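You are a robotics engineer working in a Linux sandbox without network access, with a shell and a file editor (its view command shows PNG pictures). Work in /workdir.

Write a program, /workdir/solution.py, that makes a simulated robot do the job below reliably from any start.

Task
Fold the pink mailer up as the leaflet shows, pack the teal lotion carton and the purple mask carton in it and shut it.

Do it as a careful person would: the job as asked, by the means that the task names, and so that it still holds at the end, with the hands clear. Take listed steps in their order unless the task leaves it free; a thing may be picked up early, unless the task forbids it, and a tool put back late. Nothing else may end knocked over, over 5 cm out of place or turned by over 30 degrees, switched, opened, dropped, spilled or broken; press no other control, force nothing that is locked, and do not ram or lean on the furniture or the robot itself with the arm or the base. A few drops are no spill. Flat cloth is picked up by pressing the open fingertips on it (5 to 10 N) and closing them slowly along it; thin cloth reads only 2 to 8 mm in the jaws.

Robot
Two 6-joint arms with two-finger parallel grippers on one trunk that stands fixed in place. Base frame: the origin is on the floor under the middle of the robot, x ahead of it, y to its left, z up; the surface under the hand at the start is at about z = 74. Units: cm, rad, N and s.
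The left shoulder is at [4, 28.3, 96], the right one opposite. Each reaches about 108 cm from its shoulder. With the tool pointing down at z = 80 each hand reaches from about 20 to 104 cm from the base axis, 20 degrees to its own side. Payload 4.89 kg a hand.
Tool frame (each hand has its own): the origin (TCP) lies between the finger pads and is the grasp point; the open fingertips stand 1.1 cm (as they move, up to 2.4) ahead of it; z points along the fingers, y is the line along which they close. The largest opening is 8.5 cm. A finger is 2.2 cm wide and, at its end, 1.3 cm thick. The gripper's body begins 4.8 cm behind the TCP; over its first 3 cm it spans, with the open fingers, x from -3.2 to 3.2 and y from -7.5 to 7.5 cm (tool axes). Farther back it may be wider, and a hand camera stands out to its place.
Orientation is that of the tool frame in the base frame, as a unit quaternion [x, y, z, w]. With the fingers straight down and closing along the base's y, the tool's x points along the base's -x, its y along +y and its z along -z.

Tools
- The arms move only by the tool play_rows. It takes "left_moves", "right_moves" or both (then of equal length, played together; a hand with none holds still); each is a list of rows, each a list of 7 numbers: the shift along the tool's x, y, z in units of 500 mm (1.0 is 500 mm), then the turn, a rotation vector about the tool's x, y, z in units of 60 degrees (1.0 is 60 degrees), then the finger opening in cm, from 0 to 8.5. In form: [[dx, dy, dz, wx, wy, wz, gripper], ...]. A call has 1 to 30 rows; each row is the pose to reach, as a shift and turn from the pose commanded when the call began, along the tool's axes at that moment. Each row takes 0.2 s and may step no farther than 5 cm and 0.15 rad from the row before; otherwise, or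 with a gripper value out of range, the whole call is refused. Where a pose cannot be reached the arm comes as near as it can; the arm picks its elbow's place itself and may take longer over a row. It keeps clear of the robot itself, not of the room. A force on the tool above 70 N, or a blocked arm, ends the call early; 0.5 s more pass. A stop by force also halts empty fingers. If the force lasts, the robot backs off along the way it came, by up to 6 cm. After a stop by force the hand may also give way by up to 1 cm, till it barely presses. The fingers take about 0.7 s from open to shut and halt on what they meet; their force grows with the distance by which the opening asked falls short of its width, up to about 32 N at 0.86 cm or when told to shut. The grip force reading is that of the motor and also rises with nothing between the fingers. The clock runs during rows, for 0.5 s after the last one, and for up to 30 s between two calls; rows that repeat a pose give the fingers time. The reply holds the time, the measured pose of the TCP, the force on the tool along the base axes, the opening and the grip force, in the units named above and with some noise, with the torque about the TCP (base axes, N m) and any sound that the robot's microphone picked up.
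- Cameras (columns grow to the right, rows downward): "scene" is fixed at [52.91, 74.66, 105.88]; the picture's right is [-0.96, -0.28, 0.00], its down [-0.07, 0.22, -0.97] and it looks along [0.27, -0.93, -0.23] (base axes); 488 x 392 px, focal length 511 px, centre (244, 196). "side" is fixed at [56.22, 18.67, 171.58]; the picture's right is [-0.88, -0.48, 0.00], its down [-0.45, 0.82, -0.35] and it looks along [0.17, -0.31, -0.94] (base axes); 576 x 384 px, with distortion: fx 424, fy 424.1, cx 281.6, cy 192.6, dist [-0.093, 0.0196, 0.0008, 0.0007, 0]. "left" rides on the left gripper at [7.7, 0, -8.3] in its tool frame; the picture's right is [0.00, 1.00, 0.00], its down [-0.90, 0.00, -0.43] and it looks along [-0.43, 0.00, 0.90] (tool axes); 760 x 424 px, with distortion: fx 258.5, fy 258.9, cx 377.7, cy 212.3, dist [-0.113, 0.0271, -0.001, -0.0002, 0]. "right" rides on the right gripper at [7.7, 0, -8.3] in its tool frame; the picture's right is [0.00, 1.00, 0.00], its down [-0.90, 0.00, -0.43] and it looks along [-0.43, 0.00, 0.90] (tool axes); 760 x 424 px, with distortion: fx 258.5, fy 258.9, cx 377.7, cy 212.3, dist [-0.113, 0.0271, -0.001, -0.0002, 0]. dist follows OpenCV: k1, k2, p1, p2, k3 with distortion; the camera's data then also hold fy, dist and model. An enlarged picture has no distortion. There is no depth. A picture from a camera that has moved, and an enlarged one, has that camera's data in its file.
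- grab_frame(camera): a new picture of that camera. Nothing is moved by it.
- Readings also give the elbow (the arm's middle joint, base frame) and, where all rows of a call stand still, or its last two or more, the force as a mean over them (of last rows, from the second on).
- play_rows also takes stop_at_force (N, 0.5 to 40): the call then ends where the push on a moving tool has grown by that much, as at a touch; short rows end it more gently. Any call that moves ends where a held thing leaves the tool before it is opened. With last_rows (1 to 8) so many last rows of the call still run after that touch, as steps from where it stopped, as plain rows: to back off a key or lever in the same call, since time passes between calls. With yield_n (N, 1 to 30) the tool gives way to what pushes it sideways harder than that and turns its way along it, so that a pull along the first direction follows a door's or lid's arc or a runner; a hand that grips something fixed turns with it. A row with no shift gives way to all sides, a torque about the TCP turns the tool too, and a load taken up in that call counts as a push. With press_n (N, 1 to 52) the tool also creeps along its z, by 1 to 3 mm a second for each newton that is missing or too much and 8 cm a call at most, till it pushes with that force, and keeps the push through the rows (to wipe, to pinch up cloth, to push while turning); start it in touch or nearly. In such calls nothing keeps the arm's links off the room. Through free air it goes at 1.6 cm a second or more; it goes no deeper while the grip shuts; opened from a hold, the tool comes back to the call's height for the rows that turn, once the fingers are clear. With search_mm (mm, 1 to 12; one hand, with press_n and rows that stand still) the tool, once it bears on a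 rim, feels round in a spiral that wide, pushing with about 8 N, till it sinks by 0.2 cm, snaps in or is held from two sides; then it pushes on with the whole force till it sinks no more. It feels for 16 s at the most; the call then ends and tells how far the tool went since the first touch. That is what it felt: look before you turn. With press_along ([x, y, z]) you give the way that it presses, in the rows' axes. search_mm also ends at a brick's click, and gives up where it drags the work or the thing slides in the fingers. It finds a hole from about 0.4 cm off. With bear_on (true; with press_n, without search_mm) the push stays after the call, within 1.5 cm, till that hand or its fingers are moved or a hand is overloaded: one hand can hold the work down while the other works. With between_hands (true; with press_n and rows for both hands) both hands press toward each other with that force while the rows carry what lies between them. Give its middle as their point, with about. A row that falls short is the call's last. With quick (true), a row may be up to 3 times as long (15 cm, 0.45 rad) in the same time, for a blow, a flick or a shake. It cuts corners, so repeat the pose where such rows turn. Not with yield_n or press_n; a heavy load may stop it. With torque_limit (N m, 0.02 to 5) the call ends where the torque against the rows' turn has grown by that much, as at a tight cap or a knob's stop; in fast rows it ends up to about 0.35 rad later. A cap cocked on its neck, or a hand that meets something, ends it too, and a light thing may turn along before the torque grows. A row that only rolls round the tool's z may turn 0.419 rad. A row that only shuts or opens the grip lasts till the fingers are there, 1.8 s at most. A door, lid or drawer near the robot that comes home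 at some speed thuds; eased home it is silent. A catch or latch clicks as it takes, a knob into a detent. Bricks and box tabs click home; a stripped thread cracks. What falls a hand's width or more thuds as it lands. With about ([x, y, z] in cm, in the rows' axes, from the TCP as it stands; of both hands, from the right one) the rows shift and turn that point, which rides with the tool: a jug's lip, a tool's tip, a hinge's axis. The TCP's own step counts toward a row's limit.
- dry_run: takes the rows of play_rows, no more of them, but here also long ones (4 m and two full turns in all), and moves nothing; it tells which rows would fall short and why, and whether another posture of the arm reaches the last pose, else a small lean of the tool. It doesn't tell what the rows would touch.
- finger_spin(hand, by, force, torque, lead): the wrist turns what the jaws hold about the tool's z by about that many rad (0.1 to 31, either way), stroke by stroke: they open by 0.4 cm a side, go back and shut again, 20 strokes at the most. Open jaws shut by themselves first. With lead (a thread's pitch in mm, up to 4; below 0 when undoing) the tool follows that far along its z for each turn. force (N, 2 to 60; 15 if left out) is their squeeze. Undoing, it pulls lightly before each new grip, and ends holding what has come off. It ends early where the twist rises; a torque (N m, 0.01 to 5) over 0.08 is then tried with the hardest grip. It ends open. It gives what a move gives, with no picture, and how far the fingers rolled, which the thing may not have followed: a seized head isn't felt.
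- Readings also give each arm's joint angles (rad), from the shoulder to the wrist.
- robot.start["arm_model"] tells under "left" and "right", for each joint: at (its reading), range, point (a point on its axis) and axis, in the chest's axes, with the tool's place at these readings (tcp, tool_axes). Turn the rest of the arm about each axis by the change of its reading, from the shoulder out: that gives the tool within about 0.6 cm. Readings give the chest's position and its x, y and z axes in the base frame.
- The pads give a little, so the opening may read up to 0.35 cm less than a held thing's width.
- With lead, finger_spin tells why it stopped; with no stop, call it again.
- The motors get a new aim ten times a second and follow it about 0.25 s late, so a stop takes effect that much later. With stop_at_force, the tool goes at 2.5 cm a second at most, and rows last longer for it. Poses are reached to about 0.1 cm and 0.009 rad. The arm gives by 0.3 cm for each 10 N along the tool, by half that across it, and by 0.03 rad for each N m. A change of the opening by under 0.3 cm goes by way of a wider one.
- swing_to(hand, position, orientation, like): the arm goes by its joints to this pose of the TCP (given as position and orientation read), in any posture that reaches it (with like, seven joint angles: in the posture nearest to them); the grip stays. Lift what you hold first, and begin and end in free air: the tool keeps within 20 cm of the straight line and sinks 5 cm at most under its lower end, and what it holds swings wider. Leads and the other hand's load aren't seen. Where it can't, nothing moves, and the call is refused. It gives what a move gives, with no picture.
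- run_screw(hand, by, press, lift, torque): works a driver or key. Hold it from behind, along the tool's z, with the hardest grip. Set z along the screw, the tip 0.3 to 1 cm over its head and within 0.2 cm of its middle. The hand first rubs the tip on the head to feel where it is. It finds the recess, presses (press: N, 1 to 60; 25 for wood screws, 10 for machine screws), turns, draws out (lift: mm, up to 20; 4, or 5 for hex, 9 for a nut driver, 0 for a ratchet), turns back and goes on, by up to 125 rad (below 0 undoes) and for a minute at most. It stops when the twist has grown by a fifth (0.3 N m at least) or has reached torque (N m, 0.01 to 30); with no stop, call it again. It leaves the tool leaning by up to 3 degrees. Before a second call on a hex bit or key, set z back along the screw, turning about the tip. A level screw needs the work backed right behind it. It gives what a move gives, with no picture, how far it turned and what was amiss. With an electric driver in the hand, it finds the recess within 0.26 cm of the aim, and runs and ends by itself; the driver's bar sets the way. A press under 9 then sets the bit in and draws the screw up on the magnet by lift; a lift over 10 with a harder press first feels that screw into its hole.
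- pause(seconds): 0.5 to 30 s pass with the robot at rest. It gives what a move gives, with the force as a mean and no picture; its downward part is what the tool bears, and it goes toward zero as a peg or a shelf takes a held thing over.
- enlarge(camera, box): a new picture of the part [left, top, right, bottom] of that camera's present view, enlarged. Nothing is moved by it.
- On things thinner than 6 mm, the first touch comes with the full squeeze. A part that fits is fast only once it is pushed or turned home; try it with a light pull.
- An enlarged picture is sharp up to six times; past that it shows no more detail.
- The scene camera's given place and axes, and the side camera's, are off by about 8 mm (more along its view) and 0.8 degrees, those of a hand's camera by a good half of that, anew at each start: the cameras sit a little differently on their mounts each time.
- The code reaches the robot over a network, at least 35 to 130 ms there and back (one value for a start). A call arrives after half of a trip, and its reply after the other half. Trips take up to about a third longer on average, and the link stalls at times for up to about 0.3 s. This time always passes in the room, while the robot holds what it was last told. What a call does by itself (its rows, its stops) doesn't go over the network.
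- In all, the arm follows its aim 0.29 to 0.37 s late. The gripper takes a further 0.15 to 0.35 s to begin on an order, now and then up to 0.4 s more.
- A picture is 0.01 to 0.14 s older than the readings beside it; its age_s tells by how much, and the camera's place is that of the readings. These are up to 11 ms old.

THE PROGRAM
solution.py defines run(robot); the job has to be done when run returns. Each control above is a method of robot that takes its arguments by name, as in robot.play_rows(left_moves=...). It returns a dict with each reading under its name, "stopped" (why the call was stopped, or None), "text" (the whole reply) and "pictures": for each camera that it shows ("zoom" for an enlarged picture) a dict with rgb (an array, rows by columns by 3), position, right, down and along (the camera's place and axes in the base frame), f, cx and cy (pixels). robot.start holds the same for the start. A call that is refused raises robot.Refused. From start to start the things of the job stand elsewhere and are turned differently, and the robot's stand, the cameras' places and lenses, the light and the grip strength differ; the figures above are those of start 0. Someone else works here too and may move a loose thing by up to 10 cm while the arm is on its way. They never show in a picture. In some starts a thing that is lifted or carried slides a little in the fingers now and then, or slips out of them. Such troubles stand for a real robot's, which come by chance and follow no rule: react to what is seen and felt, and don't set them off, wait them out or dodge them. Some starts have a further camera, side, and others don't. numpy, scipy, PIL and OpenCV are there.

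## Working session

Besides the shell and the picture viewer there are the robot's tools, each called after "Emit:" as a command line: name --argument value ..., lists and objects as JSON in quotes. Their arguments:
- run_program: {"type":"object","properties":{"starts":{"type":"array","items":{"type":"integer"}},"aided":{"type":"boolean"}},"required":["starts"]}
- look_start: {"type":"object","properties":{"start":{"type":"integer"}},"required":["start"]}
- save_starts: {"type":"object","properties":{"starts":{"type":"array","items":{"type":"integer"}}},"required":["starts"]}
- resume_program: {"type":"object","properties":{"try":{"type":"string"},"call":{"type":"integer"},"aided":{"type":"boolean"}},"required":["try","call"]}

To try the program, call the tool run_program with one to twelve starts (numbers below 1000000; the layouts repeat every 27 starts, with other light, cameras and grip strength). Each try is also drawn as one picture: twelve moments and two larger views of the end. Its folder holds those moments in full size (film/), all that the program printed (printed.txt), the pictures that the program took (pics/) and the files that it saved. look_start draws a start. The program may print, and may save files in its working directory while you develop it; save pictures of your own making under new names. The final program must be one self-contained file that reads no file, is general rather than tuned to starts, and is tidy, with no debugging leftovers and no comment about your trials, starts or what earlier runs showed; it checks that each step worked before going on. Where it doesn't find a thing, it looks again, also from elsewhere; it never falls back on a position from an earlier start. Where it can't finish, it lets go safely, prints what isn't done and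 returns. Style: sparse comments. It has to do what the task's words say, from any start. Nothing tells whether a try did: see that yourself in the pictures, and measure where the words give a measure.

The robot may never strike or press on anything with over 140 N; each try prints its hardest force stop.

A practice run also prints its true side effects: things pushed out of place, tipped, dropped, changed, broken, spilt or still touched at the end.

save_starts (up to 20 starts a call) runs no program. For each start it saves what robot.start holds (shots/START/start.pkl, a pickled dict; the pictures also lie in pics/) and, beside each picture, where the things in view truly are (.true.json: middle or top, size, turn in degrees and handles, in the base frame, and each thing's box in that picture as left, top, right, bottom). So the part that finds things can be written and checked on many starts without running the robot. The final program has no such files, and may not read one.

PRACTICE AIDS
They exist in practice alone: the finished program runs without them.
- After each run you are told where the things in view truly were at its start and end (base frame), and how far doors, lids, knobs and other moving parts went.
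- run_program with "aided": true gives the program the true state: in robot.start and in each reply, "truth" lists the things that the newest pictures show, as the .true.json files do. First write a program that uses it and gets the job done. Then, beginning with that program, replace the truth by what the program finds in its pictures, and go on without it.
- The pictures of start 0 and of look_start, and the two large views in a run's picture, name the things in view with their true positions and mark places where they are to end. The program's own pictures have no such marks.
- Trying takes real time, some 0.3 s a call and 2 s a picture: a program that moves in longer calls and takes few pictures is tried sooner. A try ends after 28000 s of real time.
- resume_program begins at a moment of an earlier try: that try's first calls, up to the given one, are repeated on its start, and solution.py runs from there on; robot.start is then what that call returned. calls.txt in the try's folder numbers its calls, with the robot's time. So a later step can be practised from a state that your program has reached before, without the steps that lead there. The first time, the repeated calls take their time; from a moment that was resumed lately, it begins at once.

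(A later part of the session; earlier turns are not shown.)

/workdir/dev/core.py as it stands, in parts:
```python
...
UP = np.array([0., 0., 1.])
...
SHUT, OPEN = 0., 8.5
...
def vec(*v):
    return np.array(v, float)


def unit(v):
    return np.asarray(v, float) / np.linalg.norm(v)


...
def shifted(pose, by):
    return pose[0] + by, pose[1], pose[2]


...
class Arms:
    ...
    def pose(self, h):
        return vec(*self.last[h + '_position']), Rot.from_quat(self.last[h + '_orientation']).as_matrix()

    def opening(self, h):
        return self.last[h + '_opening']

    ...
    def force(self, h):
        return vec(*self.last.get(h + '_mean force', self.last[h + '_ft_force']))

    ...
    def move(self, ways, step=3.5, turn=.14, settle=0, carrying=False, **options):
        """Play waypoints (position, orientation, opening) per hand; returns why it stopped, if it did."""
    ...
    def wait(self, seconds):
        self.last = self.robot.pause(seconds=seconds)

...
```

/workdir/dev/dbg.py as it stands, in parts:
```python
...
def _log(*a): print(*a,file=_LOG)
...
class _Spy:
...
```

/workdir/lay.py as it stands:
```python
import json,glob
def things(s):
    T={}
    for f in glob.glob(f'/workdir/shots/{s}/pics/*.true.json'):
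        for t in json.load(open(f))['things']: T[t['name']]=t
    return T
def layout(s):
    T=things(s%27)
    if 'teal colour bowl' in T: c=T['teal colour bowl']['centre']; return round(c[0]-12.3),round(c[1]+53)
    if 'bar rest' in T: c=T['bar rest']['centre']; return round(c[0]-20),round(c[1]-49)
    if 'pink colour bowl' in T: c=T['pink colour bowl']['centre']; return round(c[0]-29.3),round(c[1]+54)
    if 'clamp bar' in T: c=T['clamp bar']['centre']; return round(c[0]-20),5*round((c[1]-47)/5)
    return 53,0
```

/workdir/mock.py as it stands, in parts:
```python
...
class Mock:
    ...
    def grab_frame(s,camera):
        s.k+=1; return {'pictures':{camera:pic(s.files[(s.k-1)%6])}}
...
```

```bash
cd /workdir; cat rl.sh; cat t23.py; cat mk.sh mx.sh; cat dev/dbg.py; ./rl.sh 063 4 14 18 | grep -E "==|NOTE" | cut -c1-200 | head -50
```

```text
#!/bin/bash
# rl.sh RUN starts... -> one line per strain round: slip/force per stroke
r=$1; shift; for s in "$@"; do echo == $s; python3 - runs/${r}_start$s/log.txt <<'E'
import sys,re,os
p=[]; leaf=''
for l in open(sys.argv[1]):
    l=' '.join(l.split())
    if l.startswith('PULL'): p.append(l.split()); continue
    if p and not l.startswith('#'):
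        k=p if len(p)<=12 else p[:8]+p[8:-2:3]+p[-2:]
        print('    ',len(p),' '.join(f"{q[2]}/{q[3][1:].split(',')[0]}" for q in k),'|',*p[-1][3:7]); p=[]
    if l.startswith('LEAF'): leaf=re.sub(r'^LEAF (True)? ?\[.*?\] ','',l)
    elif l.startswith('NOTE held'): print(l[10:],'L',leaf)
    elif l.startswith('NOTE'): print(l[5:],leaf if 'draw' in l else '')
    elif l.startswith('PRINT'): print(l[:110])
    elif 'STOP' in l and 'as much as was asked' not in l and 'left the tool' not in l: print('  ',' '.join(l.split()[:3]),l[l.index('STOP'):][:80])
E
done
__name__='x'; exec(open('clr.py').read())
from lay import things,layout
import pickle; L=pickle.load(open('leaflets.pkl','rb'))
from PIL import Image,ImageDraw
W=Image.new('RGB',(1500,1000),'white'); D=ImageDraw.Draw(W); k=9
for n,s in enumerate((13,17,18,0,4,6,14,22,23)):
    m=things(s)['pink mailer']; st=dict(x=m['centre'][0],y=m['centre'][1],z=74,yaw=m['yaw']); B=place_of(dict(L[s],z=74)); P=place_of(st)
    ox,oy=250+500*(n%3),100+333*(n//3); f=lambda x,y:(ox+k*x,oy-k*y)
    for name,(par,pt,ax,out) in PANELS.items():
        pts=[B.local(P.at(x,y,0))[:2] for x,y in out]
        if max(p[1] for p in pts)>-20: D.polygon([f(x,max(y,-25)) for x,y in pts],outline='red')
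    D.line([f(-21,10),f(-21,0),f(21,0),f(21,10)],fill='blue'); D.line([f(-12.6,10),f(-12.6,0)],fill='green'); D.line([f(12.6,10),f(12.6,0)],fill='green')
    D.text((ox,oy-90),str(s),fill='black')
W.save('m.png')
#!/bin/bash
# mk.sh FIRST LAST [job.pkl] -> debug build ; mk.sh final
cd /workdir
if [ "$1" = final ]; then cat dev/core.py dev/see.py dev/job.py | grep -v "^ *_log(" > solution.py; else
cat dev/core.py dev/see.py dev/job.py dev/dbg.py > solution.py
python3 - "$@" >> solution.py <<'P'
import sys,zlib
import os; a=sys.argv; print(f'FIRST,LAST,MAXCALLS,MAXTIME={a[1]},{a[2]},{os.environ.get("N",900)},{os.environ.get("T",9999)}')
print('import zlib; RESUME=zlib.decompress(%r)'%zlib.compress(open(a[3],'rb').read()) if len(a)>3 else 'RESUME=None')
P
fi
python3 -m py_compile solution.py
#!/bin/bash
# mx.sh xK.py -> debug build of steps 0..1 with an experiment appended
cd /workdir; N=${N:-400} ./mk.sh 0 ${LAST:-1} && cat dev/$1 >> solution.py && python3 -m py_compile solution.py


# ---- debug layer
import sys as _sys, pickle as _pickle, time as _time
np.set_printoptions(precision=2, suppress=True, linewidth=170)
_LOG=open('log.txt','w',buffering=1); _T={}; _CALLS=[0]; _NOW=[0]
_SH={'front wall':'F','back wall':'B','lid':'L','tuck flap':'T','right front ear':'rfe','left front ear':'lfe','right back ear':'rbe','left back ear':'lbe','right outer wall':'ro','left outer wall':'lo','right wall top':'rt','left wall top':'lt','right inner wall':'ri','left inner wall':'li','left lid wing':'lw','right lid wing':'rw'}
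_ME={'front':'F','back':'B','lid':'L','flap':'T','right front ear':'rfe','left front ear':'lfe','right back ear':'rbe','left back ear':'lbe','right outer':'ro','left outer':'lo','right top':'rt','left top':'lt','right inner':'ri','left inner':'li','left wing':'lw','right wing':'rw'}
def _log(*a): print(*a,file=_LOG)
def _truth(r):
    t=r.get('truth') or []
    if isinstance(t,dict): t=t.get('things',t)
    return {x['name'].replace('pink mailer ',''):x for x in t}
def _tstr(T):
    m=T.get('pink mailer')
    return (f"{m['centre']} {m['yaw']:.0f} t{m['tilt']:.0f} " if m else '')+' '.join(f"{s}={T[k]['now']:.0f}" for k,s in _SH.items() if k in T and abs(T[k]['now'])>.9)
def _cstr(T): return ' '.join(f"{k[:4]}{v['centre']}{v['yaw']:.0f}t{v['tilt']:.0f}" for k,v in T.items() if 'carton' in k)
def _where():
    f=_sys._getframe(2)
    while f and not isinstance(f.f_locals.get('self'),Job): f=f.f_back
    return f'{f.f_code.co_name}:{f.f_lineno}' if f else '?'
class _Spy:
    def __init__(s,r): s._r=r; s.start=r.start; s.Refused=r.Refused
    def __getattr__(s,n):
        def call(**k):
            if _CALLS[0]>MAXCALLS or _NOW[0]>MAXTIME: raise SystemExit('call limit')
            _CALLS[0]+=1; r=getattr(s._r,n)(**k); T=_truth(r); _NOW[0]=r.get('time',_NOW[0])
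            if n=='grab_frame': _T.update(T)
            elif n=='dry_run': _log(f'#{_CALLS[0]} dry',_where(),*k,r['text'][:110].replace('\n',' '))
            elif n!='enlarge':
                w=_where(); f=' '.join(f"{h[0]}F{np.round(r.get(h+'_mean force',r[h+'_ft_force']),0)}g{r[h+'_opening']:.2f}" for h in HANDS)
                z=' '.join(f"{h[0]}{np.round(r[h+'_position'],1)}" for h in HANDS if h+'_moves' in k)
                _log(f"#{_CALLS[0]} t{r['time']:.0f} {w} {z} {f} | {_tstr(T)}",_cstr(T) if w[:3] in('pic','par','put') else '',r.get('heard') or '',('STOP '+r['stopped'][:90]) if r['stopped'] else '',*[x[:60] for x in r if 'reach' in x])
            return r
        return call
_fit=fit; _Q=[]
def fit(shape,views,guess,spread,*a,**k):
    st,q=_fit(shape,views,guess,spread,*a,**k); _Q.append(round(float(q),2)); return st,q
def _mstr(m): return f"[{m['x']:.2f} {m['y']:.2f}] {wrap(m['yaw']):.1f} "+' '.join(f"{s}={m[k]:.0f}" for k,s in _ME.items() if abs(m.get(k,0))>.9)
def _wrap(name,after):
    old=getattr(Job,name)
    def new(self,*a,**k):
        _Q.clear(); t=_time.time(); r=old(self,*a,**k); after(self,r,a,_time.time()-t); return r
    setattr(Job,name,new)
def _m(self,r,a,dt):
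    _log(f'  SEE {r} n{len(a[0])} q{_Q} {dt:.1f}s',_mstr(self.mailer),'\n   TRUE',_tstr(_T))
def _c(self,r,a,dt):
    c=self.cartons[a[0]]; t=_T.get(a[0].name,{})
    _log(f"  SEE {a[0].colour} {r} q{_Q} [{c['x']:.2f} {c['y']:.2f}] {c['yaw']:.1f} TRUE",t.get('centre'),t.get('yaw'))
_wrap('see_leaflet',lambda s,r,a,dt:_log('  LEAF',r,_Q,s.leaflet and _mstr(s.leaflet),s.catch() and np.round(s.catch(),1))); _wrap('see_mailer',_m); _wrap('see_carton',_c)
_wrap('survey',lambda s,r,a,dt:_log('  SURVEY',_Q,_mstr(s.mailer),'edge',round(s.edge,2),'centre',s.spot.origin[1],*[c.mount for c in s.cameras.values()]))
def _snap(job,h):
    job.robot.grab_frame(camera='scene'); v=job.look(h); st,q=_fit(MAILER,v,job.mailer,looseness(job.mailer))
    return f'  SNAP #{_CALLS[0]} q{q:.2f} {_mstr(st)} TRUE {_tstr(_T)}'
_print=print; _NP=[0]
def print(*a,**k):
    _print(*a,**k)
    if 'file' not in k: _print('PRINT',*a,file=_LOG)
def _save(job,k):
    d={n:v for n,v in job.__dict__.items() if n in('top','mailer','edge','clutter','leaflet','home')}
    d['cams']={h:(c.mount,c.white) for h,c in job.cameras.items()}; d['cartons']={c.colour:v for c,v in job.cartons.items()}
    d['spot']=job.spot and (job.spot.origin,job.reversed.origin); _pickle.dump(d,open(f'job{k}.pkl','wb'))
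_run=run
def run(robot):
    steps=Job.steps
    def some(job):
        if RESUME:
            d=_pickle.loads(RESUME); cams=d.pop('cams'); job.__dict__.update(d)
            for h,(m,w) in cams.items(): job.cameras[h].mount,job.cameras[h].white=m,w
            job.cartons={c:d['cartons'][c.colour] for c in (TEAL,PURPLE) if c.colour in d['cartons']}
            job.spot,job.reversed=Place(d['spot'][0],-90),Place(d['spot'][1],90); job.locate()
        for k,(what,step) in enumerate(steps(job)):
            if FIRST<=k<=LAST:
                _save(job,k); _log(f'=== step {k} {what} after call {_CALLS[0]}'); yield what,step
        _save(job,LAST+1)
    Job.steps=some
    _run(_Spy(robot))
== 4
== 14
== 18
```

```bash
cd /workdir; ls runs | tail -12; ./rl.sh 063 4 2>&1 | head; sed -n 1,28p dev/see.py | cut -c1-200; sed -n 97,108p dev/see.py; python3 t23.py
```

```text
062_start18
062_start23
062_start4
062_start6
063_start0
063_start13
063_start14
063_start17
063_start18
063_start23
063_start4
063_start6
== 4
draw left inner 5.3 [92.64 -15.94] -88.8 [-7.4 3.2]
   #14 t28 slide:1186 STOP stopped in row 15 (right hand): the force on the tool passed its limit at 7
draw left inner 2.2 [89.35 -15.78] -85.4 [-7.2 4.6]
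   #23 t44 slide:1186 STOP stopped in row 11 (right hand): the force on the tool passed its limit at 7
draw left inner -0.1 [87.24 -15.62] -84.5 [-7.4 4.9]
left t 72 [56. -1.] [-1.6 0.1] skew 20 [-1.8 32.5] str 56 L [87.98 -16.15] -83.5 [-7.4 5.3]
     13 -9:0.6/16 -9:1.2/24 -9:1.5/36 -9:1.9/38 -19:2.3/38 -28:3.1/36 -34:3.7/39 -25:4.1/42 -15:4.9/41 -25:5.8/50 -34:6.2/50 | P50,-50,4,18 g0.54 M-0.2 A-1
left t 103 [50. 0.] [-2.2 -0. ] skew -22 [ 3.5 35. ] str 56 L [81.54 -14.61] -125.8 [-1.1 2.3]
regrip 


def mirrored(half):
    return half + [(-x, y) for x, y in half[::-1]]


def mailer_panels():
    """Name: (parent, point on the crease, way out from it, outline in the flat blank)."""
    panels = {
        'base': (None, None, None, mirrored([(8.82, -5.15), (8.82, 5.15)])),
        'front': ('base', (0, -5.15), (0, -1), mirrored([(8.6, -5.15), (8.6, -11.27), (1.2, -11.27), (.4, -10.4)])),
        'back': ('base', (0, 5.15), (0, 1), mirrored([(8.6, 5.15), (8.6, 11.3)])),
        'lid': ('back', (0, 11.24), (0, 1), mirrored([(7.8, 11.24), (7.8, 21.25)])),
        'flap': ('lid', (0, 21.2), (0, 1), mirrored([(7.35, 21.2), (7.3, 24.9), (7., 25.7), (6.4, 26.25), (5.5, 26.5)]))}
    ear = [(8.49, 5.5), (12.9, 5.5), (13.3, 5.9), (13.3, 9.5), (10.8, 10.9), (8.49, 11.1)]
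    wing = [(7.7, 11.45), (9.1, 11.75), (10.4, 12.6), (11.7, 13.95), (12.95, 15.7), (12.95, 18.65), (7.7, 20.55)]
    for side, name in HAND.items():
        for part, parent, outline in (
                ('front ear', 'front', [(x, -y) for x, y in ear]), ('back ear', 'back', ear), ('wing', 'lid', wing),
                ('outer', 'base', [(8.82, -5.27), (15, -5.27), (15, 5.27), (8.82, 5.27)]),
                ('top', name + ' outer', [(14.92, -4.92), (15.6, -4.92), (15.6, 4.92), (14.92, 4.92)]),
                ('inner', name + ' top', [(15.6, -4.92), (21.47, -4.62), (21.47, 4.62), (15.6, 4.92)])):
            panels[f'{name} {part}'] = parent, (side * outline[0][0], 0), (side, 0), [(side * x, y) for x, y in outline]
    return panels


PANELS = mailer_panels()

class Leaflet(Shape):
    """The three largest drawings on the sloping board; its origin is the middle of the lower edge."""
    width, depth, slope = 42, 18, 61
    drawings = ([(4.3, 1), (15.7, 1), (15.7, 7.8), (4.3, 7.8)],
                [(-15.3, 6.4), (-12.3, 8.5), (-5.2, 5.8), (-5.2, 3.2), (-8.1, 1.1), (-15.3, 3.8)],
                [(.2, 14.6), (2.8, 16.7), (9.2, 14.5), (9.2, 12.2), (6.6, 10.2), (.2, 12.6)])

    def faces(self, state):
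        return [np.array(outline) @ [[1, 0, 0], [0, cos(self.slope), sin(self.slope)]] + .4 * UP for outline in self.drawings]


MAILER, LEAFLET = Mailer('pink', CARD), Leaflet('pink')
```

View /workdir/m.png

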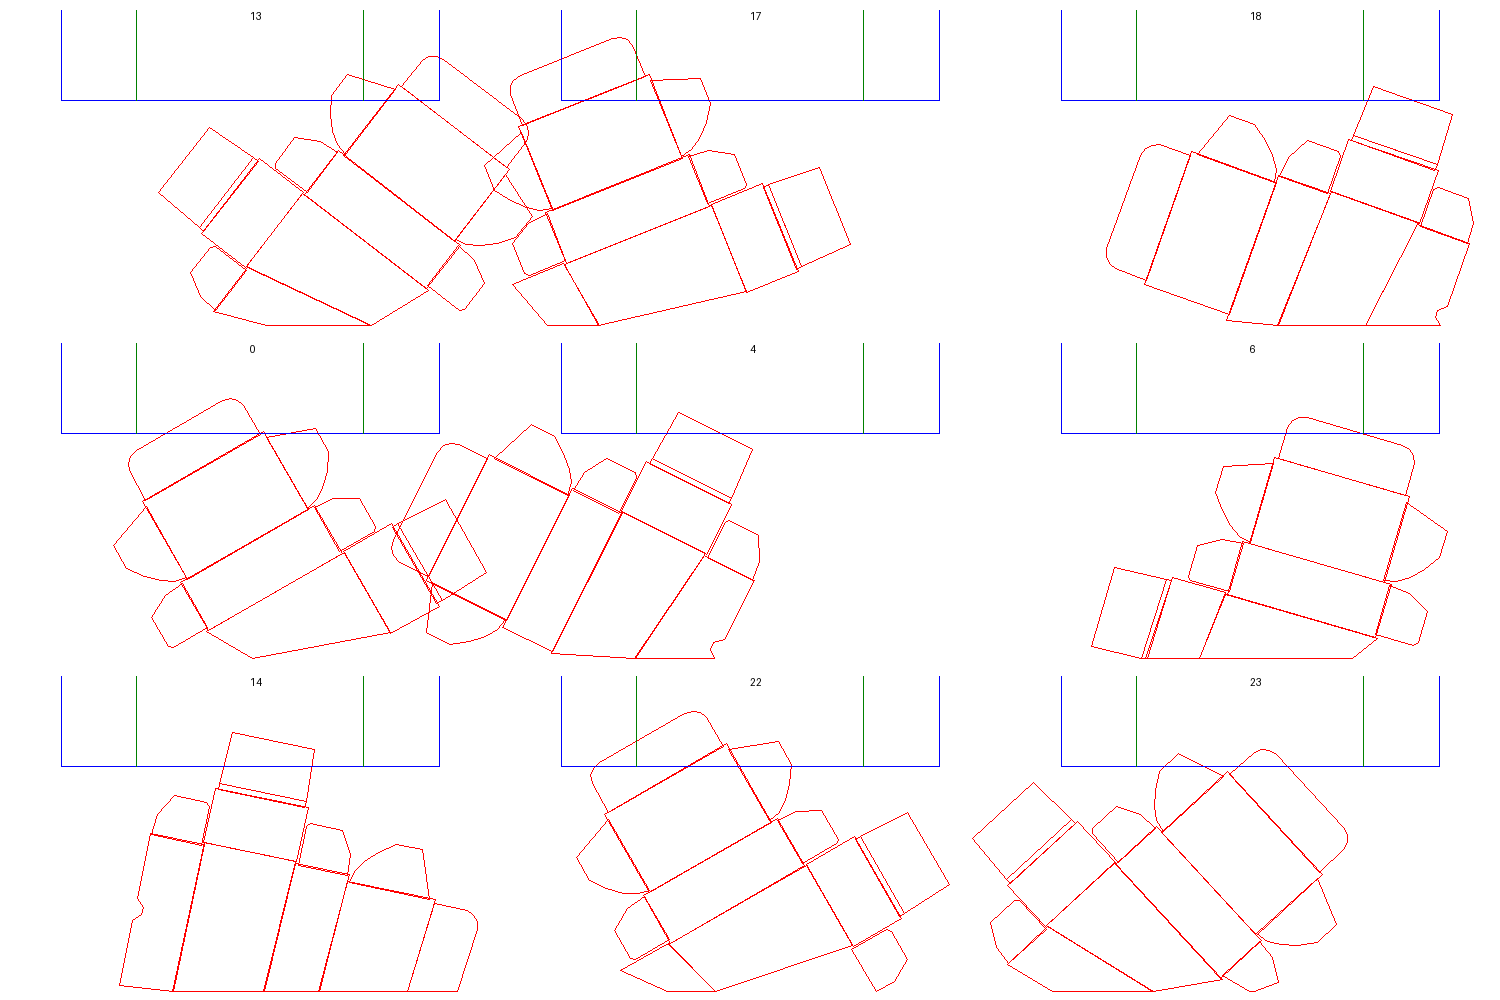

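```bash
cd /workdir; ./rl.sh 063 4 14 18 13 17 | cut -c1-210 | awk '/^==/{n=0} n++<15'
```

```text
== 4
draw left inner 5.3 [92.64 -15.94] -88.8 [-7.4 3.2]
   #14 t28 slide:1186 STOP stopped in row 15 (right hand): the force on the tool passed its limit at 7
draw left inner 2.2 [89.35 -15.78] -85.4 [-7.2 4.6]
   #23 t44 slide:1186 STOP stopped in row 11 (right hand): the force on the tool passed its limit at 7
draw left inner -0.1 [87.24 -15.62] -84.5 [-7.4 4.9]
left t 72 [56. -1.] [-1.6 0.1] skew 20 [-1.8 32.5] str 56 L [87.98 -16.15] -83.5 [-7.4 5.3]
     13 -9:0.6/16 -9:1.2/24 -9:1.5/36 -9:1.9/38 -19:2.3/38 -28:3.1/36 -34:3.7/39 -25:4.1/42 -15:4.9/41 -25:5.8/50 -34:6.2/50 | P50,-50,4,18 g0.54 M-0.2 A-1
left t 103 [50. 0.] [-2.2 -0. ] skew -22 [ 3.5 35. ] str 56 L [81.54 -14.61] -125.8 [-1.1 2.3]
regrip 
     9 7:0.6/16 7:1.1/26 7:1.5/37 7:1.8/39 16:2.2/37 26:2.9/38 32:3.9/32 22:4.4/41 13:4.3/55 | P55,-54,-2,11 g0.81 M1.8 A-1
left t 139 [52. -1.] [ 0.2 -0.2] skew 0 [-2. 37.4] str 54 L [86.94 -14.80] -104.4 [-6. -0.3]
regrip 
     15 0:0.2/23 0:0.3/38 -10:0.4/43 -14:0.4/48 -5:0.6/46 5:0.6/53 14:0.4/57 4:0.7/49 -5:0.7/54 5:0.7/55 4:0.8/49 -0:1.1/51 | P51,-50,-1,6 g0.56 M1.3 A-1
left t 182 [55. 1.] [-1.9 -0.1] skew 1 [-2.7 37.4] str 54 L [89.34 -14.83] -104.5 [-6.7 -0.3]
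== 14
draw right inner 2.9 [99.31 12.43] -98.5 [0.3 3.7]
draw right inner 0.9 [95.39 12.08] -99.5 [0.2 4.5]
draw right inner -1.6 [92.15 11.70] -98.9 [0. 5.]
left t 73 [66. 23.] [-1.9 -0.3] skew 16 [-1.8 32.4] str 56 L [95.22 9.32] -98.9 [0.3 5.3]
     12 -5:0.6/15 -5:1.1/25 -5:1.6/35 -5:2.0/38 -15:2.6/34 -24:3.6/34 -30:4.4/35 -21:4.8/43 -11:5.5/42 -2:5.5/54 -12:5.9/47 -21:6.5/45 | P45,-46,4,18 g0.40 M-1.3 A-1
left t 110 [54. 26.] [-3.9 -0.2] skew -17 [ 3.6 35.4] str 54 L [86.91 8.89] -130.2 [5.7 1.9]
regrip 
     8 1:0.6/16 1:1.1/25 1:1.7/34 1:2.1/38 11:2.3/40 20:2.9/40 26:4.2/29 17:4.1/47 | P47,-48,-2,14 g0.32 M1.7 A-1
left t 147 [56. 23.] [ 1.1 -0.1] skew 23 [-3.7 35. ] str 54 L [89.81 10.94] -91.5 [-1.8 2.3]
regrip 
     9 -8:0.6/16 -8:1.3/22 -8:1.9/31 -8:2.2/38 -17:2.7/37 -27:3.5/36 -33:4.2/39 -23:4.7/40 -14:4.5/57 | P57,-56,-1,20 g0.34 M-2.2 A-2
left t 190 [47. 26.] [ 0.9 -0.2] skew 1 [-4.4 37.3] str 54 L [81.62 10.96] -114.9 [-4.2 -0.2]
regrip 
     8 0:0.5/17 0:1.0/27 0:1.3/40 10:1.0/48 16:0.7/54 6:1.1/44 -3:1.5/47 -12:1.6/53 | P53,-51,6,17 g0.39 M1.1 A-3
== 18
draw left inner 10.4 [98.65 -3.23] -87.8 [14.3 2.4]
   #14 t29 slide:1186 STOP stopped in row 15 (right hand): the force on the tool passed its limit at 7
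draw left inner 4.5 [92.61 -3.01] -85.6 [13.5 2.2]
draw left inner -1.8 [86.16 -2.33] -86.9 [14.7 2.7]
left t 79 [56. -9.] [-1.9 -0.1] skew 17 [-2.6 34. ] str 56 L [88.23 -2.79] -87.8 [14.7 3.5]
     17 -5:0.3/21 -5:0.5/34 -5:0.7/42 -14:0.5/47 -24:0.1/54 -30:-0.0/48 -20:0.4/37 -11:0.8/37 -2:1.0/41 -30:0.6/45 -2:1.1/41 -11:1.1/40 -16:1.0/41 | P41,-42,-4,2 g0.61 M1.8 A-1
left t 115 [55. -9.] [-2. -0.1] skew 5 [-2.6 34.5] str 40 L [90.75 -2.00] -98.7 [14.8 2.7]
     15 0:-0.1/27 0:0.1/37 -10:0.3/37 -18:0.3/40 -8:0.7/34 1:0.7/40 10:0.4/45 1:0.7/35 -9:0.8/39 1:0.8/44 1:0.7/35 -4:1.0/35 | P35,-34,1,4 g0.31 M0.3 A-1
left t 151 [55. -9.] [-2. -0.1] skew 0 [ 1.3 34.7] str 40 L [92.37 -2.82] -105.0 [18.7 2.4]
regrip 
     15 0:0.1/24 0:0.4/36 10:0.5/38 14:0.7/37 5:0.8/39 -5:0.5/45 -14:0.1/46 -4:0.4/35 5:0.5/38 -5:0.6/42 -4:0.8/33 0:0.8/40 | P40,-38,3,3 g0.50 M-1.8 A-1
left t 193 [ 55. -12.] [ 1. -0.] skew -3 [ 1.2 34.4] str 40 L [94.04 -3.80] -108.9 [18.7 2.7]
     15 0:0.2/22 0:0.4/37 10:0.5/38 17:0.7/37 7:0.9/38 -2:0.7/42 -11:0.5/44 -2:0.8/35 8:0.8/39 -2:0.9/42 -2:0.9/34 3:0.9/38 | P38,-37,2,2 g0.47 M-1.7 A-1
left t 229 [ 55. -12.] [1.1 0. ] skew -4 [ 1.2 34.4] str 38 L [94.27 -3.67] -110.3 [18.7 2.8]
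== 13
draw front 20.5 [97.29 9.88] -89.9 [16.9 5.1]
draw front 3.3 [80.58 4.94] -103.1 [16.9 5.2]
draw front -1.0 [76.28 5.44] -101.7 [16.9 5.3]
left t 82 [56. 4.] [-2. -0.2] skew 34 [-6. 24.8] str 56 L [79.38 4.56] -104.1 [16.8 5.7]
     3 -10:0.0/25 -14:0.2/40 -23:0.2/40 | P40,-44,-6,7 g2.03 M1.9 A-0
left t 98 [55. 4.] [-1.7 -0.1] skew 33 [-6.1 25.1] str 38 L [79.88 4.72] -104.5 [16.9 5.4]
     3 -10:-0.2/29 -12:-0.2/37 -22:-0.4/42 | P42,-45,-6,7 g1.30 M1.9 A-2
PRINT free the blank from the leaflet: a move was stopped: out of reach
left t 135 [57. 2.] [-2. -0.1] skew 32 [-6. 25.1] str 36 L [81.39 3.88] -103.8 [17. 5.6]
     4 -10:-0.2/29 -11:-0.1/34 -21:-0.5/42 -30:-0.9/41 | P41,-41,-3,4 g1.50 M1.4 A-1
PRINT free the blank from the leaflet: a move was stopped: out of reach
left t 174 [59. 1.] [-2.4 -0. ] skew 30 [-6. 25.1] str 34 L [83.44 2.88] -103.2 [17. 5.6]
     16 -10:-0.3/30 -10:-0.1/32 -20:-0.5/40 -29:-0.9/41 -35:-1.2/39 -26:-1.0/30 -16:-0.3/24 -7:0.3/24 -17:0.2/36 -26:-0.6/34 -17:0.4/35 -21:0.1/39 | P39,-42,-4,9 g0.72 M1.5 A-1
PRINT free the blank from the leaflet: a move was stopped: out of reach
== 17
draw front 14.2 [95.21 -0.38] -102.7 [-14.5 7.6]
draw front -0.8 [82.41 3.05] -88.1 [-14.4 7.7]
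right t 101 [61. 10.] [ 1.6 -0.2] skew -22 [ 3.6 24.2] str 56 L [84.30 4.00] -88.0 [-14.4 7.7]
PRINT free the blank from the leaflet: a move was stopped: out of reach
right t 128 [61. 12.] [ 0.8 -0. ] skew -21 [ 3.6 24.3] str 56 L [85.07 4.18] -88.8 [-14.4 7.7]
PRINT free the blank from the leaflet: a move was stopped: out of reach
right t 156 [62. 12.] [0.9 0. ] skew -21 [ 3.6 24.2] str 56 L [85.84 4.52] -89.4 [-14.4 7.7]
PRINT free the blank from the leaflet: a move was stopped: out of reach
PRINT Stopped: could not free the blank from the leaflet. Not done: fold the back wall up.
```

```bash
cd /workdir; grep -n -E "strain|PULL" runs/063_start4/log.txt | cut -c1-170 | awk 'NR>=20 && NR<=70' | grep -v "PULL" | cut -d: -f2- | cut -c1-150
```

```text
#53 t91 strain:1049 l[50.4  0.2 77.4] r[85.4 -7.6 77.1] lF[ 40. -11.  -1.]g0.26 rF[-41.   9.  12.]g8.51 | [64.9, -5.1, 74.4] -12 t1 lo=1 lt=6 ri=2 li=
#54 t93 strain:1049 l[50.   0.4 77.5] r[85.  -7.6 76.8] lF[ 51. -13.  -1.]g0.65 rF[-52.  10.  10.]g8.23 | [64.8, -4.6, 74.5] -11 t1 lt=4 ri=3 li=86   
#55 t94 strain:1049 l[49.7  0.4 77.5] r[85.1 -7.5 77. ] lF[ 45. -12.  -1.]g0.48 rF[-45.  14.  11.]g8.29 | [64.4, -4.7, 74.5] -11 t1 lt=5 ri=3 li=88   
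#56 t96 strain:1049 l[49.1  0.5 77.5] r[85.2 -7.2 77.4] lF[ 48. -13.  -1.]g0.53 rF[-47.  15.  16.]g8.45 | [63.8, -4.9, 74.5] -11 t1 lt=4 ri=3 li=87   
#57 t97 strain:1049 l[48.9  0.6 77.4] r[85.3 -7.  77.5] lF[ 48. -12.  -1.]g0.54 rF[-47.  15.  18.]g8.68 | [63.5, -5.0, 74.4] -12 t1 lt=5 ri=2 li=87   
#60 t99 strain:1062 l[50.4  0.1 76.9] lF[13. -3. -3.]g0.32 rF[-11.   5.  15.]g8.55 | [64.7, -5.7, 74.2] -13 t1 lt=7 ri=2 li=91   
#61 t101 strain:1063 r[83.2 -6.4 82.8] lF[ 1. -0.  2.]g0.32 rF[-0.  0. -0.]g8.49 | [64.3, -5.7, 74.3] -13 t1 lo=-2 lt=12 ri=2 li=90   
#72 t117 strain:1044 r[ 87.4 -12.2  76.9] lF[0. 1. 8.]g0.28 rF[-2.  2.  4.]g8.53 | [71.1, -6.2, 74.2] -14 t1 lt=9 li=90   
#73 t118 strain:1045 r[ 87.5 -12.3  76.9] lF[ 2. -0. -0.]g0.28 rF[-1. -0.  2.]g8.53 | [71.2, -6.2, 74.2] -14 t1 lt=11 ri=1 li=88   STOP stopped in row
#74 t120 strain:1049 l[55.2 -2.8 77.3] r[ 86.8 -12.2  76.9] lF[15. -6. -1.]g0.33 rF[-16.   6.   6.]g8.53 | [70.1, -6.2, 74.3] -15 t1 lo=3 lt=9 ri=2 li
#75 t122 strain:1049 l[54.5 -2.5 77.5] r[ 86.5 -12.1  77.1] lF[24. -8. -0.]g0.28 rF[-25.   8.  10.]g8.55 | [69.4, -6.0, 74.4] -15 t1 lo=2 lt=9 ri=2 li
#76 t123 strain:1049 l[53.8 -2.1 77.6] r[ 86.2 -11.8  77.2] lF[ 36. -11.  -1.]g0.40 rF[-35.  11.  14.]g8.66 | [68.7, -5.8, 74.5] -16 t1 lo=1 rt=1 lt=7
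#77 t124 strain:1049 l[53.6 -2.  77.7] r[ 86.2 -11.8  77.3] lF[ 38. -12.  -1.]g0.40 rF[-37.  12.  16.]g8.69 | [68.4, -5.8, 74.6] -16 t2 rt=1 lt=5 ri=2
#78 t126 strain:1049 l[53.2 -1.9 77.6] r[ 86.  -12.2  77.3] lF[ 35. -12.  -1.]g0.40 rF[-36.  11.  16.]g8.69 | [68.0, -5.8, 74.5] -16 t1 lt=5 ri=2 li=8
#79 t128 strain:1049 l[52.5 -1.6 77.6] r[ 85.8 -12.5  77.1] lF[ 37. -11.  -1.]g0.34 rF[-37.  10.  14.]g8.56 | [67.4, -5.3, 74.5] -15 t1 lo=1 rt=1 lt=7
#80 t129 strain:1049 l[52.1 -1.4 77.6] r[ 85.9 -12.8  77. ] lF[ 39. -12.  -2.]g0.29 rF[-40.  11.  15.]g8.51 | [66.9, -5.1, 74.2] -15 t0 rfe=1 lo=7 lt=
#81 t130 strain:1049 l[51.7 -1.3 77.1] r[ 85.9 -12.8  77.1] lF[ 31. -10.  -3.]g0.32 rF[-31.   8.  10.]g8.60 | [66.6, -5.0, 74.2] -14 t0 rfe=1 lo=2 lt=
#82 t132 strain:1049 l[51.1 -1.  77.2] r[ 85.6 -12.2  77. ] lF[41. -8. -0.]g0.32 rF[-42.   9.  10.]g8.67 | [66.0, -4.7, 74.4] -14 t1 lt=5 ri=2 li=88  
#83 t133 strain:1049 l[50.7 -0.9 77.3] r[ 85.6 -11.5  77. ] lF[ 53. -13.  -1.]g0.81 rF[-52.  15.  11.]g8.43 | [65.8, -4.8, 74.3] -15 t1 lt=4 ri=4 li=8
#86 t135 strain:1062 l[52.4 -1.7 76.9] lF[ 9. -1.  4.]g0.32 rF[-11.   2.   3.]g8.46 | [67.1, -5.5, 74.2] -15 t0 lt=6 ri=4 li=93   
#87 t137 strain:1063 r[ 83.4 -11.   82.8] lF[2. 0. 6.]g0.32 rF[-0. -0.  1.]g8.46 | [66.9, -5.4, 74.2] -15 t0 rt=2 lt=4 ri=3 li=96   
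#98 t152 strain:1044 r[90.2 -8.6 77.2] lF[-3.  0. 12.]g0.33 rF[1. 0. 0.]g8.46 | [70.3, -5.6, 74.2] -15 t0 rt=2 lt=8 ri=3 li=92   
#99 t154 strain:1045 r[91.  -8.9 77.1] lF[ 1. -0.  1.]g0.32 rF[ 1.  0. -1.]g8.46 | [70.4, -5.5, 74.2] -15 t0 rt=2 lt=10 ri=3 li=89   STOP stopped in r
#100 t155 strain:1049 l[55.3  0.7 77.3] r[90.3 -8.6 77.2] lF[22. -6. -0.]g0.32 rF[-21.   6.   4.]g8.49 | [69.6, -5.2, 74.3] -15 t1 lo=2 lt=7 ri=4 li=8
#101 t157 strain:1049 l[54.7  0.8 77.4] r[89.9 -8.3 77.2] lF[ 37. -10.  -1.]g0.33 rF[-36.   8.   7.]g8.55 | [69.1, -5.0, 74.4] -14 t1 rt=1 lt=6 ri=4 l
#102 t158 strain:1049 l[54.6  0.9 77.4] r[89.8 -8.1 76.9] lF[42. -9. -1.]g0.35 rF[-41.  11.   5.]g8.47 | [68.8, -5.4, 74.4] -16 t1 rt=2 lt=5 ri=3 li=8
#103 t160 strain:1049 l[54.4  0.9 77.5] r[89.7 -7.9 77. ] lF[ 47. -11.  -1.]g0.46 rF[-46.  13.   4.]g8.35 | [68.6, -5.6, 74.7] -17 t1 rt=1 lt=5 ri=2 l
#104 t161 strain:1049 l[54.2  0.9 77.6] r[89.7 -8.  77.1] lF[ 44. -14.  -1.]g0.41 rF[-43.  13.   6.]g8.46 | [68.4, -5.5, 74.5] -17 t1 rt=2 lt=5 ri=4 l
#105 t163 strain:1049 l[54.1  0.8 77.7] r[89.4 -8.  76.8] lF[ 51. -17.  -1.]g0.55 rF[-51.  15.   5.]g8.52 | [68.6, -5.3, 74.7] -15 t1 rt=2 lt=4 ri=3 l
#106 t164 strain:1049 l[54.2  0.9 77.8] r[89.4 -8.1 76.9] lF[ 55. -16.  -1.]g0.62 rF[-56.  14.   5.]g8.25 | [68.9, -4.8, 75.0] -14 t1 rt=1 lt=4 ri=2 l
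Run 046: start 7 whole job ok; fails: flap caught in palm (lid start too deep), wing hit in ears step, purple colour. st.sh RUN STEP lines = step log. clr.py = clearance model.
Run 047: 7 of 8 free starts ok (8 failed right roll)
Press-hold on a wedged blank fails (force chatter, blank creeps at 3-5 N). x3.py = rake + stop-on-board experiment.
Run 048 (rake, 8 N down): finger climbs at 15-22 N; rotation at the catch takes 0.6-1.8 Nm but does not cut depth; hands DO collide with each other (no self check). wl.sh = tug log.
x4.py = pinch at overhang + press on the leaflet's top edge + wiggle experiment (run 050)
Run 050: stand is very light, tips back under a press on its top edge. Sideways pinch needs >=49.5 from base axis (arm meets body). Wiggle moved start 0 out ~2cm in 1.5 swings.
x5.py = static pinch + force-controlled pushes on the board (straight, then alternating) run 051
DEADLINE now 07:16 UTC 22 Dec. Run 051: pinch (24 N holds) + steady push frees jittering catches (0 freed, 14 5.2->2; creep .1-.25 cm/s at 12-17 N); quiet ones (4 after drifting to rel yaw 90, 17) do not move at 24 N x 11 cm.
```

```bash
cd /workdir; cat > dev/x10.py <<'E'
def run(robot):
    r = _Spy(robot); arms = Arms(r); A, B = 'left', 'right'
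    way = unit(vec(*r.start['left_ft_force']) * [1, 1, 0])
    def note(tag, why=None):
        _log(f"  X {tag} P{-arms.force(B) @ way:.0f},{arms.force(B)[2]:.0f} A{arms.force(A) @ way:.0f},{arms.force(A)[2]:.0f} g{arms.opening(A):.2f} gap{(arms.pose(B)[0] - arms.pose(A)[0]) @ way:.2f} z{arms.pose(A)[0][2]:.1f},{arms.pose(B)[0][2]:.1f}", (why or '')[:150])
    arms.aim[A] = (*arms.aim[A][:2], SHUT); arms.aim[B] = (*arms.aim[B][:2], OPEN)
    note('start')
    z = arms.aim[A][0][2]
    note('down', arms.move({A: [shifted(arms.aim[A], (75.9 - z) * UP)]}, step=.4, settle=3))
    def ramp(goal):
        for k in range(9):
            p = -arms.force(B) @ way
            if abs(p - goal) < 3.5: return True
            why = arms.move({B: [shifted(arms.aim[B], np.clip((goal - p) / 22, -1.5, .8) * way)]}, step=.3, settle=3)
            note('ramp', why)
            if why: return True
    if ramp(45) and ramp(62):
        arms.wait(4); note('dwell')
        for d in (1.8, 2.6, 3.4):
            if not ramp(45): break
            base = arms.aim[B]
            note(f'ram{d}', arms.move({B: [shifted(base, d * way)]}, step=5, settle=1))
            arms.wait(.6); note('after')
    r.grab_frame(camera='scene'); r.grab_frame(camera='left')
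E
N=300 T=400 ./mx.sh x10.py; grep -c . runs/063_start4/calls.txt; sed -n '55,58p;100,102p' runs/063_start4/calls.txt | cut -c1-100
```

```text
208
55 94.2 s play_rows
56 95.8 s play_rows
57 97.3 s play_rows
58 97.4 s grab_frame
100 155.4 s play_rows
101 156.9 s play_rows
102 158.4 s play_rows
```

Emit:
resume_program --try "063_start4" --call 101 --aided true

```text
start 4: the program ran to its end; ended at 178 s after 12 calls; force stops 0; side effects: care leaflet is still touched; picture: runs/064_start4/film.png
truly, at the start (base frame, cm): pink mailer middle [73.4, -2.7, 74.2], turned -25.0 degrees; teal lotion carton middle [73.1, 35.2, 74.9], turned -97.0 degrees; pink mailer inside top [73.6, -2.4, 74.4], turned -25.0 degrees; purple mask carton middle [79.9, -31.2, 74.9], turned 82.0 degrees; pink mailer left lid wing middle [71.4, 16.2, 74.3], turned to -0.0 degrees (shut 90.0, open 0.0); pink mailer left back ear middle [67.2, 9.2, 74.3], turned to -0.0 degrees (shut 90.0, open 0.0); pink mailer left inner wall middle [56.7, 5.2, 74.3], turned to 0.0 degrees (shut 90.0, open 0.0); pink mailer left wall top middle [59.6, 3.8, 74.2], turned to 0.1 degrees (shut 90.0, open 0.0); pink mailer left outer wall middle [62.7, 2.4, 74.2], turned to 0.1 degrees (shut 90.0, open 0.0); pink mailer lid middle [80.4, 12.0, 74.3], turned to -0.5 degrees (shut 90.0, open 0.0); pink mailer back wall middle [77.0, 4.7, 74.3], turned to -1.1 degrees (shut 90.0, open 0.0); pink mailer front wall middle [69.9, -10.1, 74.2], turned to 1.1 degrees (shut 90.0, open 0.0); pink mailer tuck flap middle [83.7, 18.9, 74.2], turned to 0.0 degrees (shut 90.0, open 0.0); pink mailer left front ear middle [60.3, -5.4, 74.2], turned to 0.2 degrees (shut 90.0, open 0.0); clamp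 bar middle [73.0, 44.8, 75.4], turned 0.0 degrees; pink mailer right front ear middle [79.7, -14.6, 74.2], turned to 0.2 degrees (shut 90.0, open 0.0)
truly, at the end (base frame, cm): pink mailer middle [72.8, -9.0, 74.4], turned -11.0 degrees; teal lotion carton middle [73.1, 35.2, 74.9], turned -97.0 degrees; pink mailer inside top [72.9, -8.6, 74.5], turned -11.0 degrees; purple mask carton middle [70.5, -29.8, 74.9], turned 72.0 degrees; pink mailer right inner wall middle [91.0, -12.5, 74.5], turned to 3.6 degrees (shut 90.0, open 0.0); pink mailer right wall top middle [87.8, -11.9, 74.2], turned to 2.0 degrees (shut 90.0, open 0.0); pink mailer right outer wall middle [84.5, -11.2, 74.2], turned to 1.5 degrees (shut 90.0, open 0.0); pink mailer left inner wall middle [55.1, -5.6, 75.8], turned to 39.3 degrees (shut 90.0, open 0.0); pink mailer right front ear middle [81.8, -18.9, 74.2], turned to 1.4 degrees (shut 90.0, open 0.0); pink mailer right back ear middle [84.9, -3.1, 74.2], turned to 1.5 degrees (shut 90.0, open 0.0); pink mailer left wall top middle [57.8, -6.2, 74.2], turned to -1.2 degrees (shut 90.0, open 0.0); mailer leaflet middle [102.2, -20.9, 87.5], turned -101.0 degrees; pink mailer left outer wall middle [61.1, -6.8, 74.4], turned to -5.4 degrees (shut 90.0, open 0.0); pink mailer left back ear middle [63.8, 0.9, 74.7], turned to 0.0 degrees (shut 90.0, open 0.0); pink mailer front wall middle [71.3, -17.0, 74.4], turned to 0.2 degrees (shut 90.0, open 0.0); pink mailer right lid wing middle [85.6, 5.1, 74.2], turned to 1.4 degrees (shut 90.0, open 0.0)
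truly, parts that move: pink mailer left lid wing turns from 90 (shut) to 0 (open) degrees: -0 at the start, -0 to 0.1 on the way, 0.1 at the end; pink mailer left back ear turns from 90 (shut) to 0 (open) degrees: -0 at the start, -0 to -0 on the way, 0 at the end; pink mailer left inner wall turns from 90 (shut) to 0 (open) degrees: 0 at the start, 0 to 130 on the way, 39.3 at the end; pink mailer left wall top turns from 90 (shut) to 0 (open) degrees: 0.1 at the start, -10.1 to 10.7 on the way, -1.2 at the end; pink mailer left outer wall turns from 90 (shut) to 0 (open) degrees: 0.1 at the start, -24.3 to 2.3 on the way, -5.4 at the end; pink mailer lid turns from 90 (shut) to 0 (open) degrees: -0.5 at the start, -1.3 to 0.1 on the way, -0 at the end; pink mailer back wall turns from 90 (shut) to 0 (open) degrees: -1.1 at the start, -2.2 to 0 on the way, -0.1 at the end; pink mailer front wall turns from 90 (shut) to 0 (open) degrees: 1.1 at the start, 0.2 to 1.8 on the way, 0.2 at the end
```

```bash
cd /workdir; grep " X " runs/064_start4/log.txt | cut -c1-220; ls runs/064_start4/pics | tail -5
```

```text
  X start P0,1 A-0,-0 g0.01 gap30.95 z76.0,75.7 
  X down P0,1 A0,0 g0.01 gap30.95 z75.9,75.7 
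  X ramp P1,2 A-0,-0 g0.01 gap31.70 z75.9,75.7 
  X ramp P0,1 A-0,-0 g0.01 gap32.48 z75.9,75.7 
  X ramp P1,2 A0,-0 g0.01 gap33.25 z75.9,75.7 
  X ramp P1,2 A0,0 g0.01 gap34.03 z75.9,75.8 
  X ramp P1,3 A0,-0 g0.01 gap34.81 z75.9,75.8 
  X ramp P1,3 A0,0 g0.01 gap35.73 z75.9,75.8 
  X ramp P1,2 A-0,0 g0.01 gap36.49 z75.9,75.8 
  X ramp P1,0 A-0,-0 g0.01 gap37.25 z75.9,75.8 
  X ramp P1,1 A-0,-0 g0.01 gap38.02 z75.9,75.8 
137_scene.json
137_scene.png
138_left.json
138_left.png
```

```bash
cd /workdir; head -5 runs/064_start4/log.txt | cut -c1-250; sed -n '98,104p' runs/064_start4/calls.txt | cut -c1-100; cat runs/064_start4/printed.txt | head -5; ls runs/064_start4 runs/064_start4/film
```

```text
  X start P0,1 A-0,-0 g0.01 gap30.95 z76.0,75.7 
#1 t160 ? l[47.8  1.  75.9] lF[0. 0. 0.]g0.01 rF[0. 0. 1.]g8.55 | [71.9, -8.2, 74.4] -11 t2 rfe=1 rbe=2 ro=2 lo=-6 rt=3 lt=-1 ri=5 li=39 rw=1   
  X down P0,1 A0,0 g0.01 gap30.95 z75.9,75.7 
#2 t162 ? r[86.7 -8.8 75.7] lF[-0.  0. -0.]g0.01 rF[-1.  1.  2.]g8.53 | [71.9, -8.2, 74.4] -11 t2 rfe=1 rbe=2 ro=2 lo=-6 rt=2 lt=-1 ri=5 li=39 rw=1   
  X ramp P1,2 A-0,-0 g0.01 gap31.70 z75.9,75.7 
98 153.6 s play_rows
99 155.3 s play_rows
100 157.1 s play_rows
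101 158.6 s play_rows
102 160.1 s play_rows
103 162.0 s play_rows
104 164.0 s play_rows
runs/064_start4:
calls.txt
film
film.png
log.txt
pics
printed.txt
solution.py

runs/064_start4/film:
00_0s.png
01_13s.png
02_37s.png
03_48s.png
04_61s.png
05_80s.png
06_92s.png
07_111s.png
08_126s.png
09_143s.png
10_170s.png
11_178s.png
```

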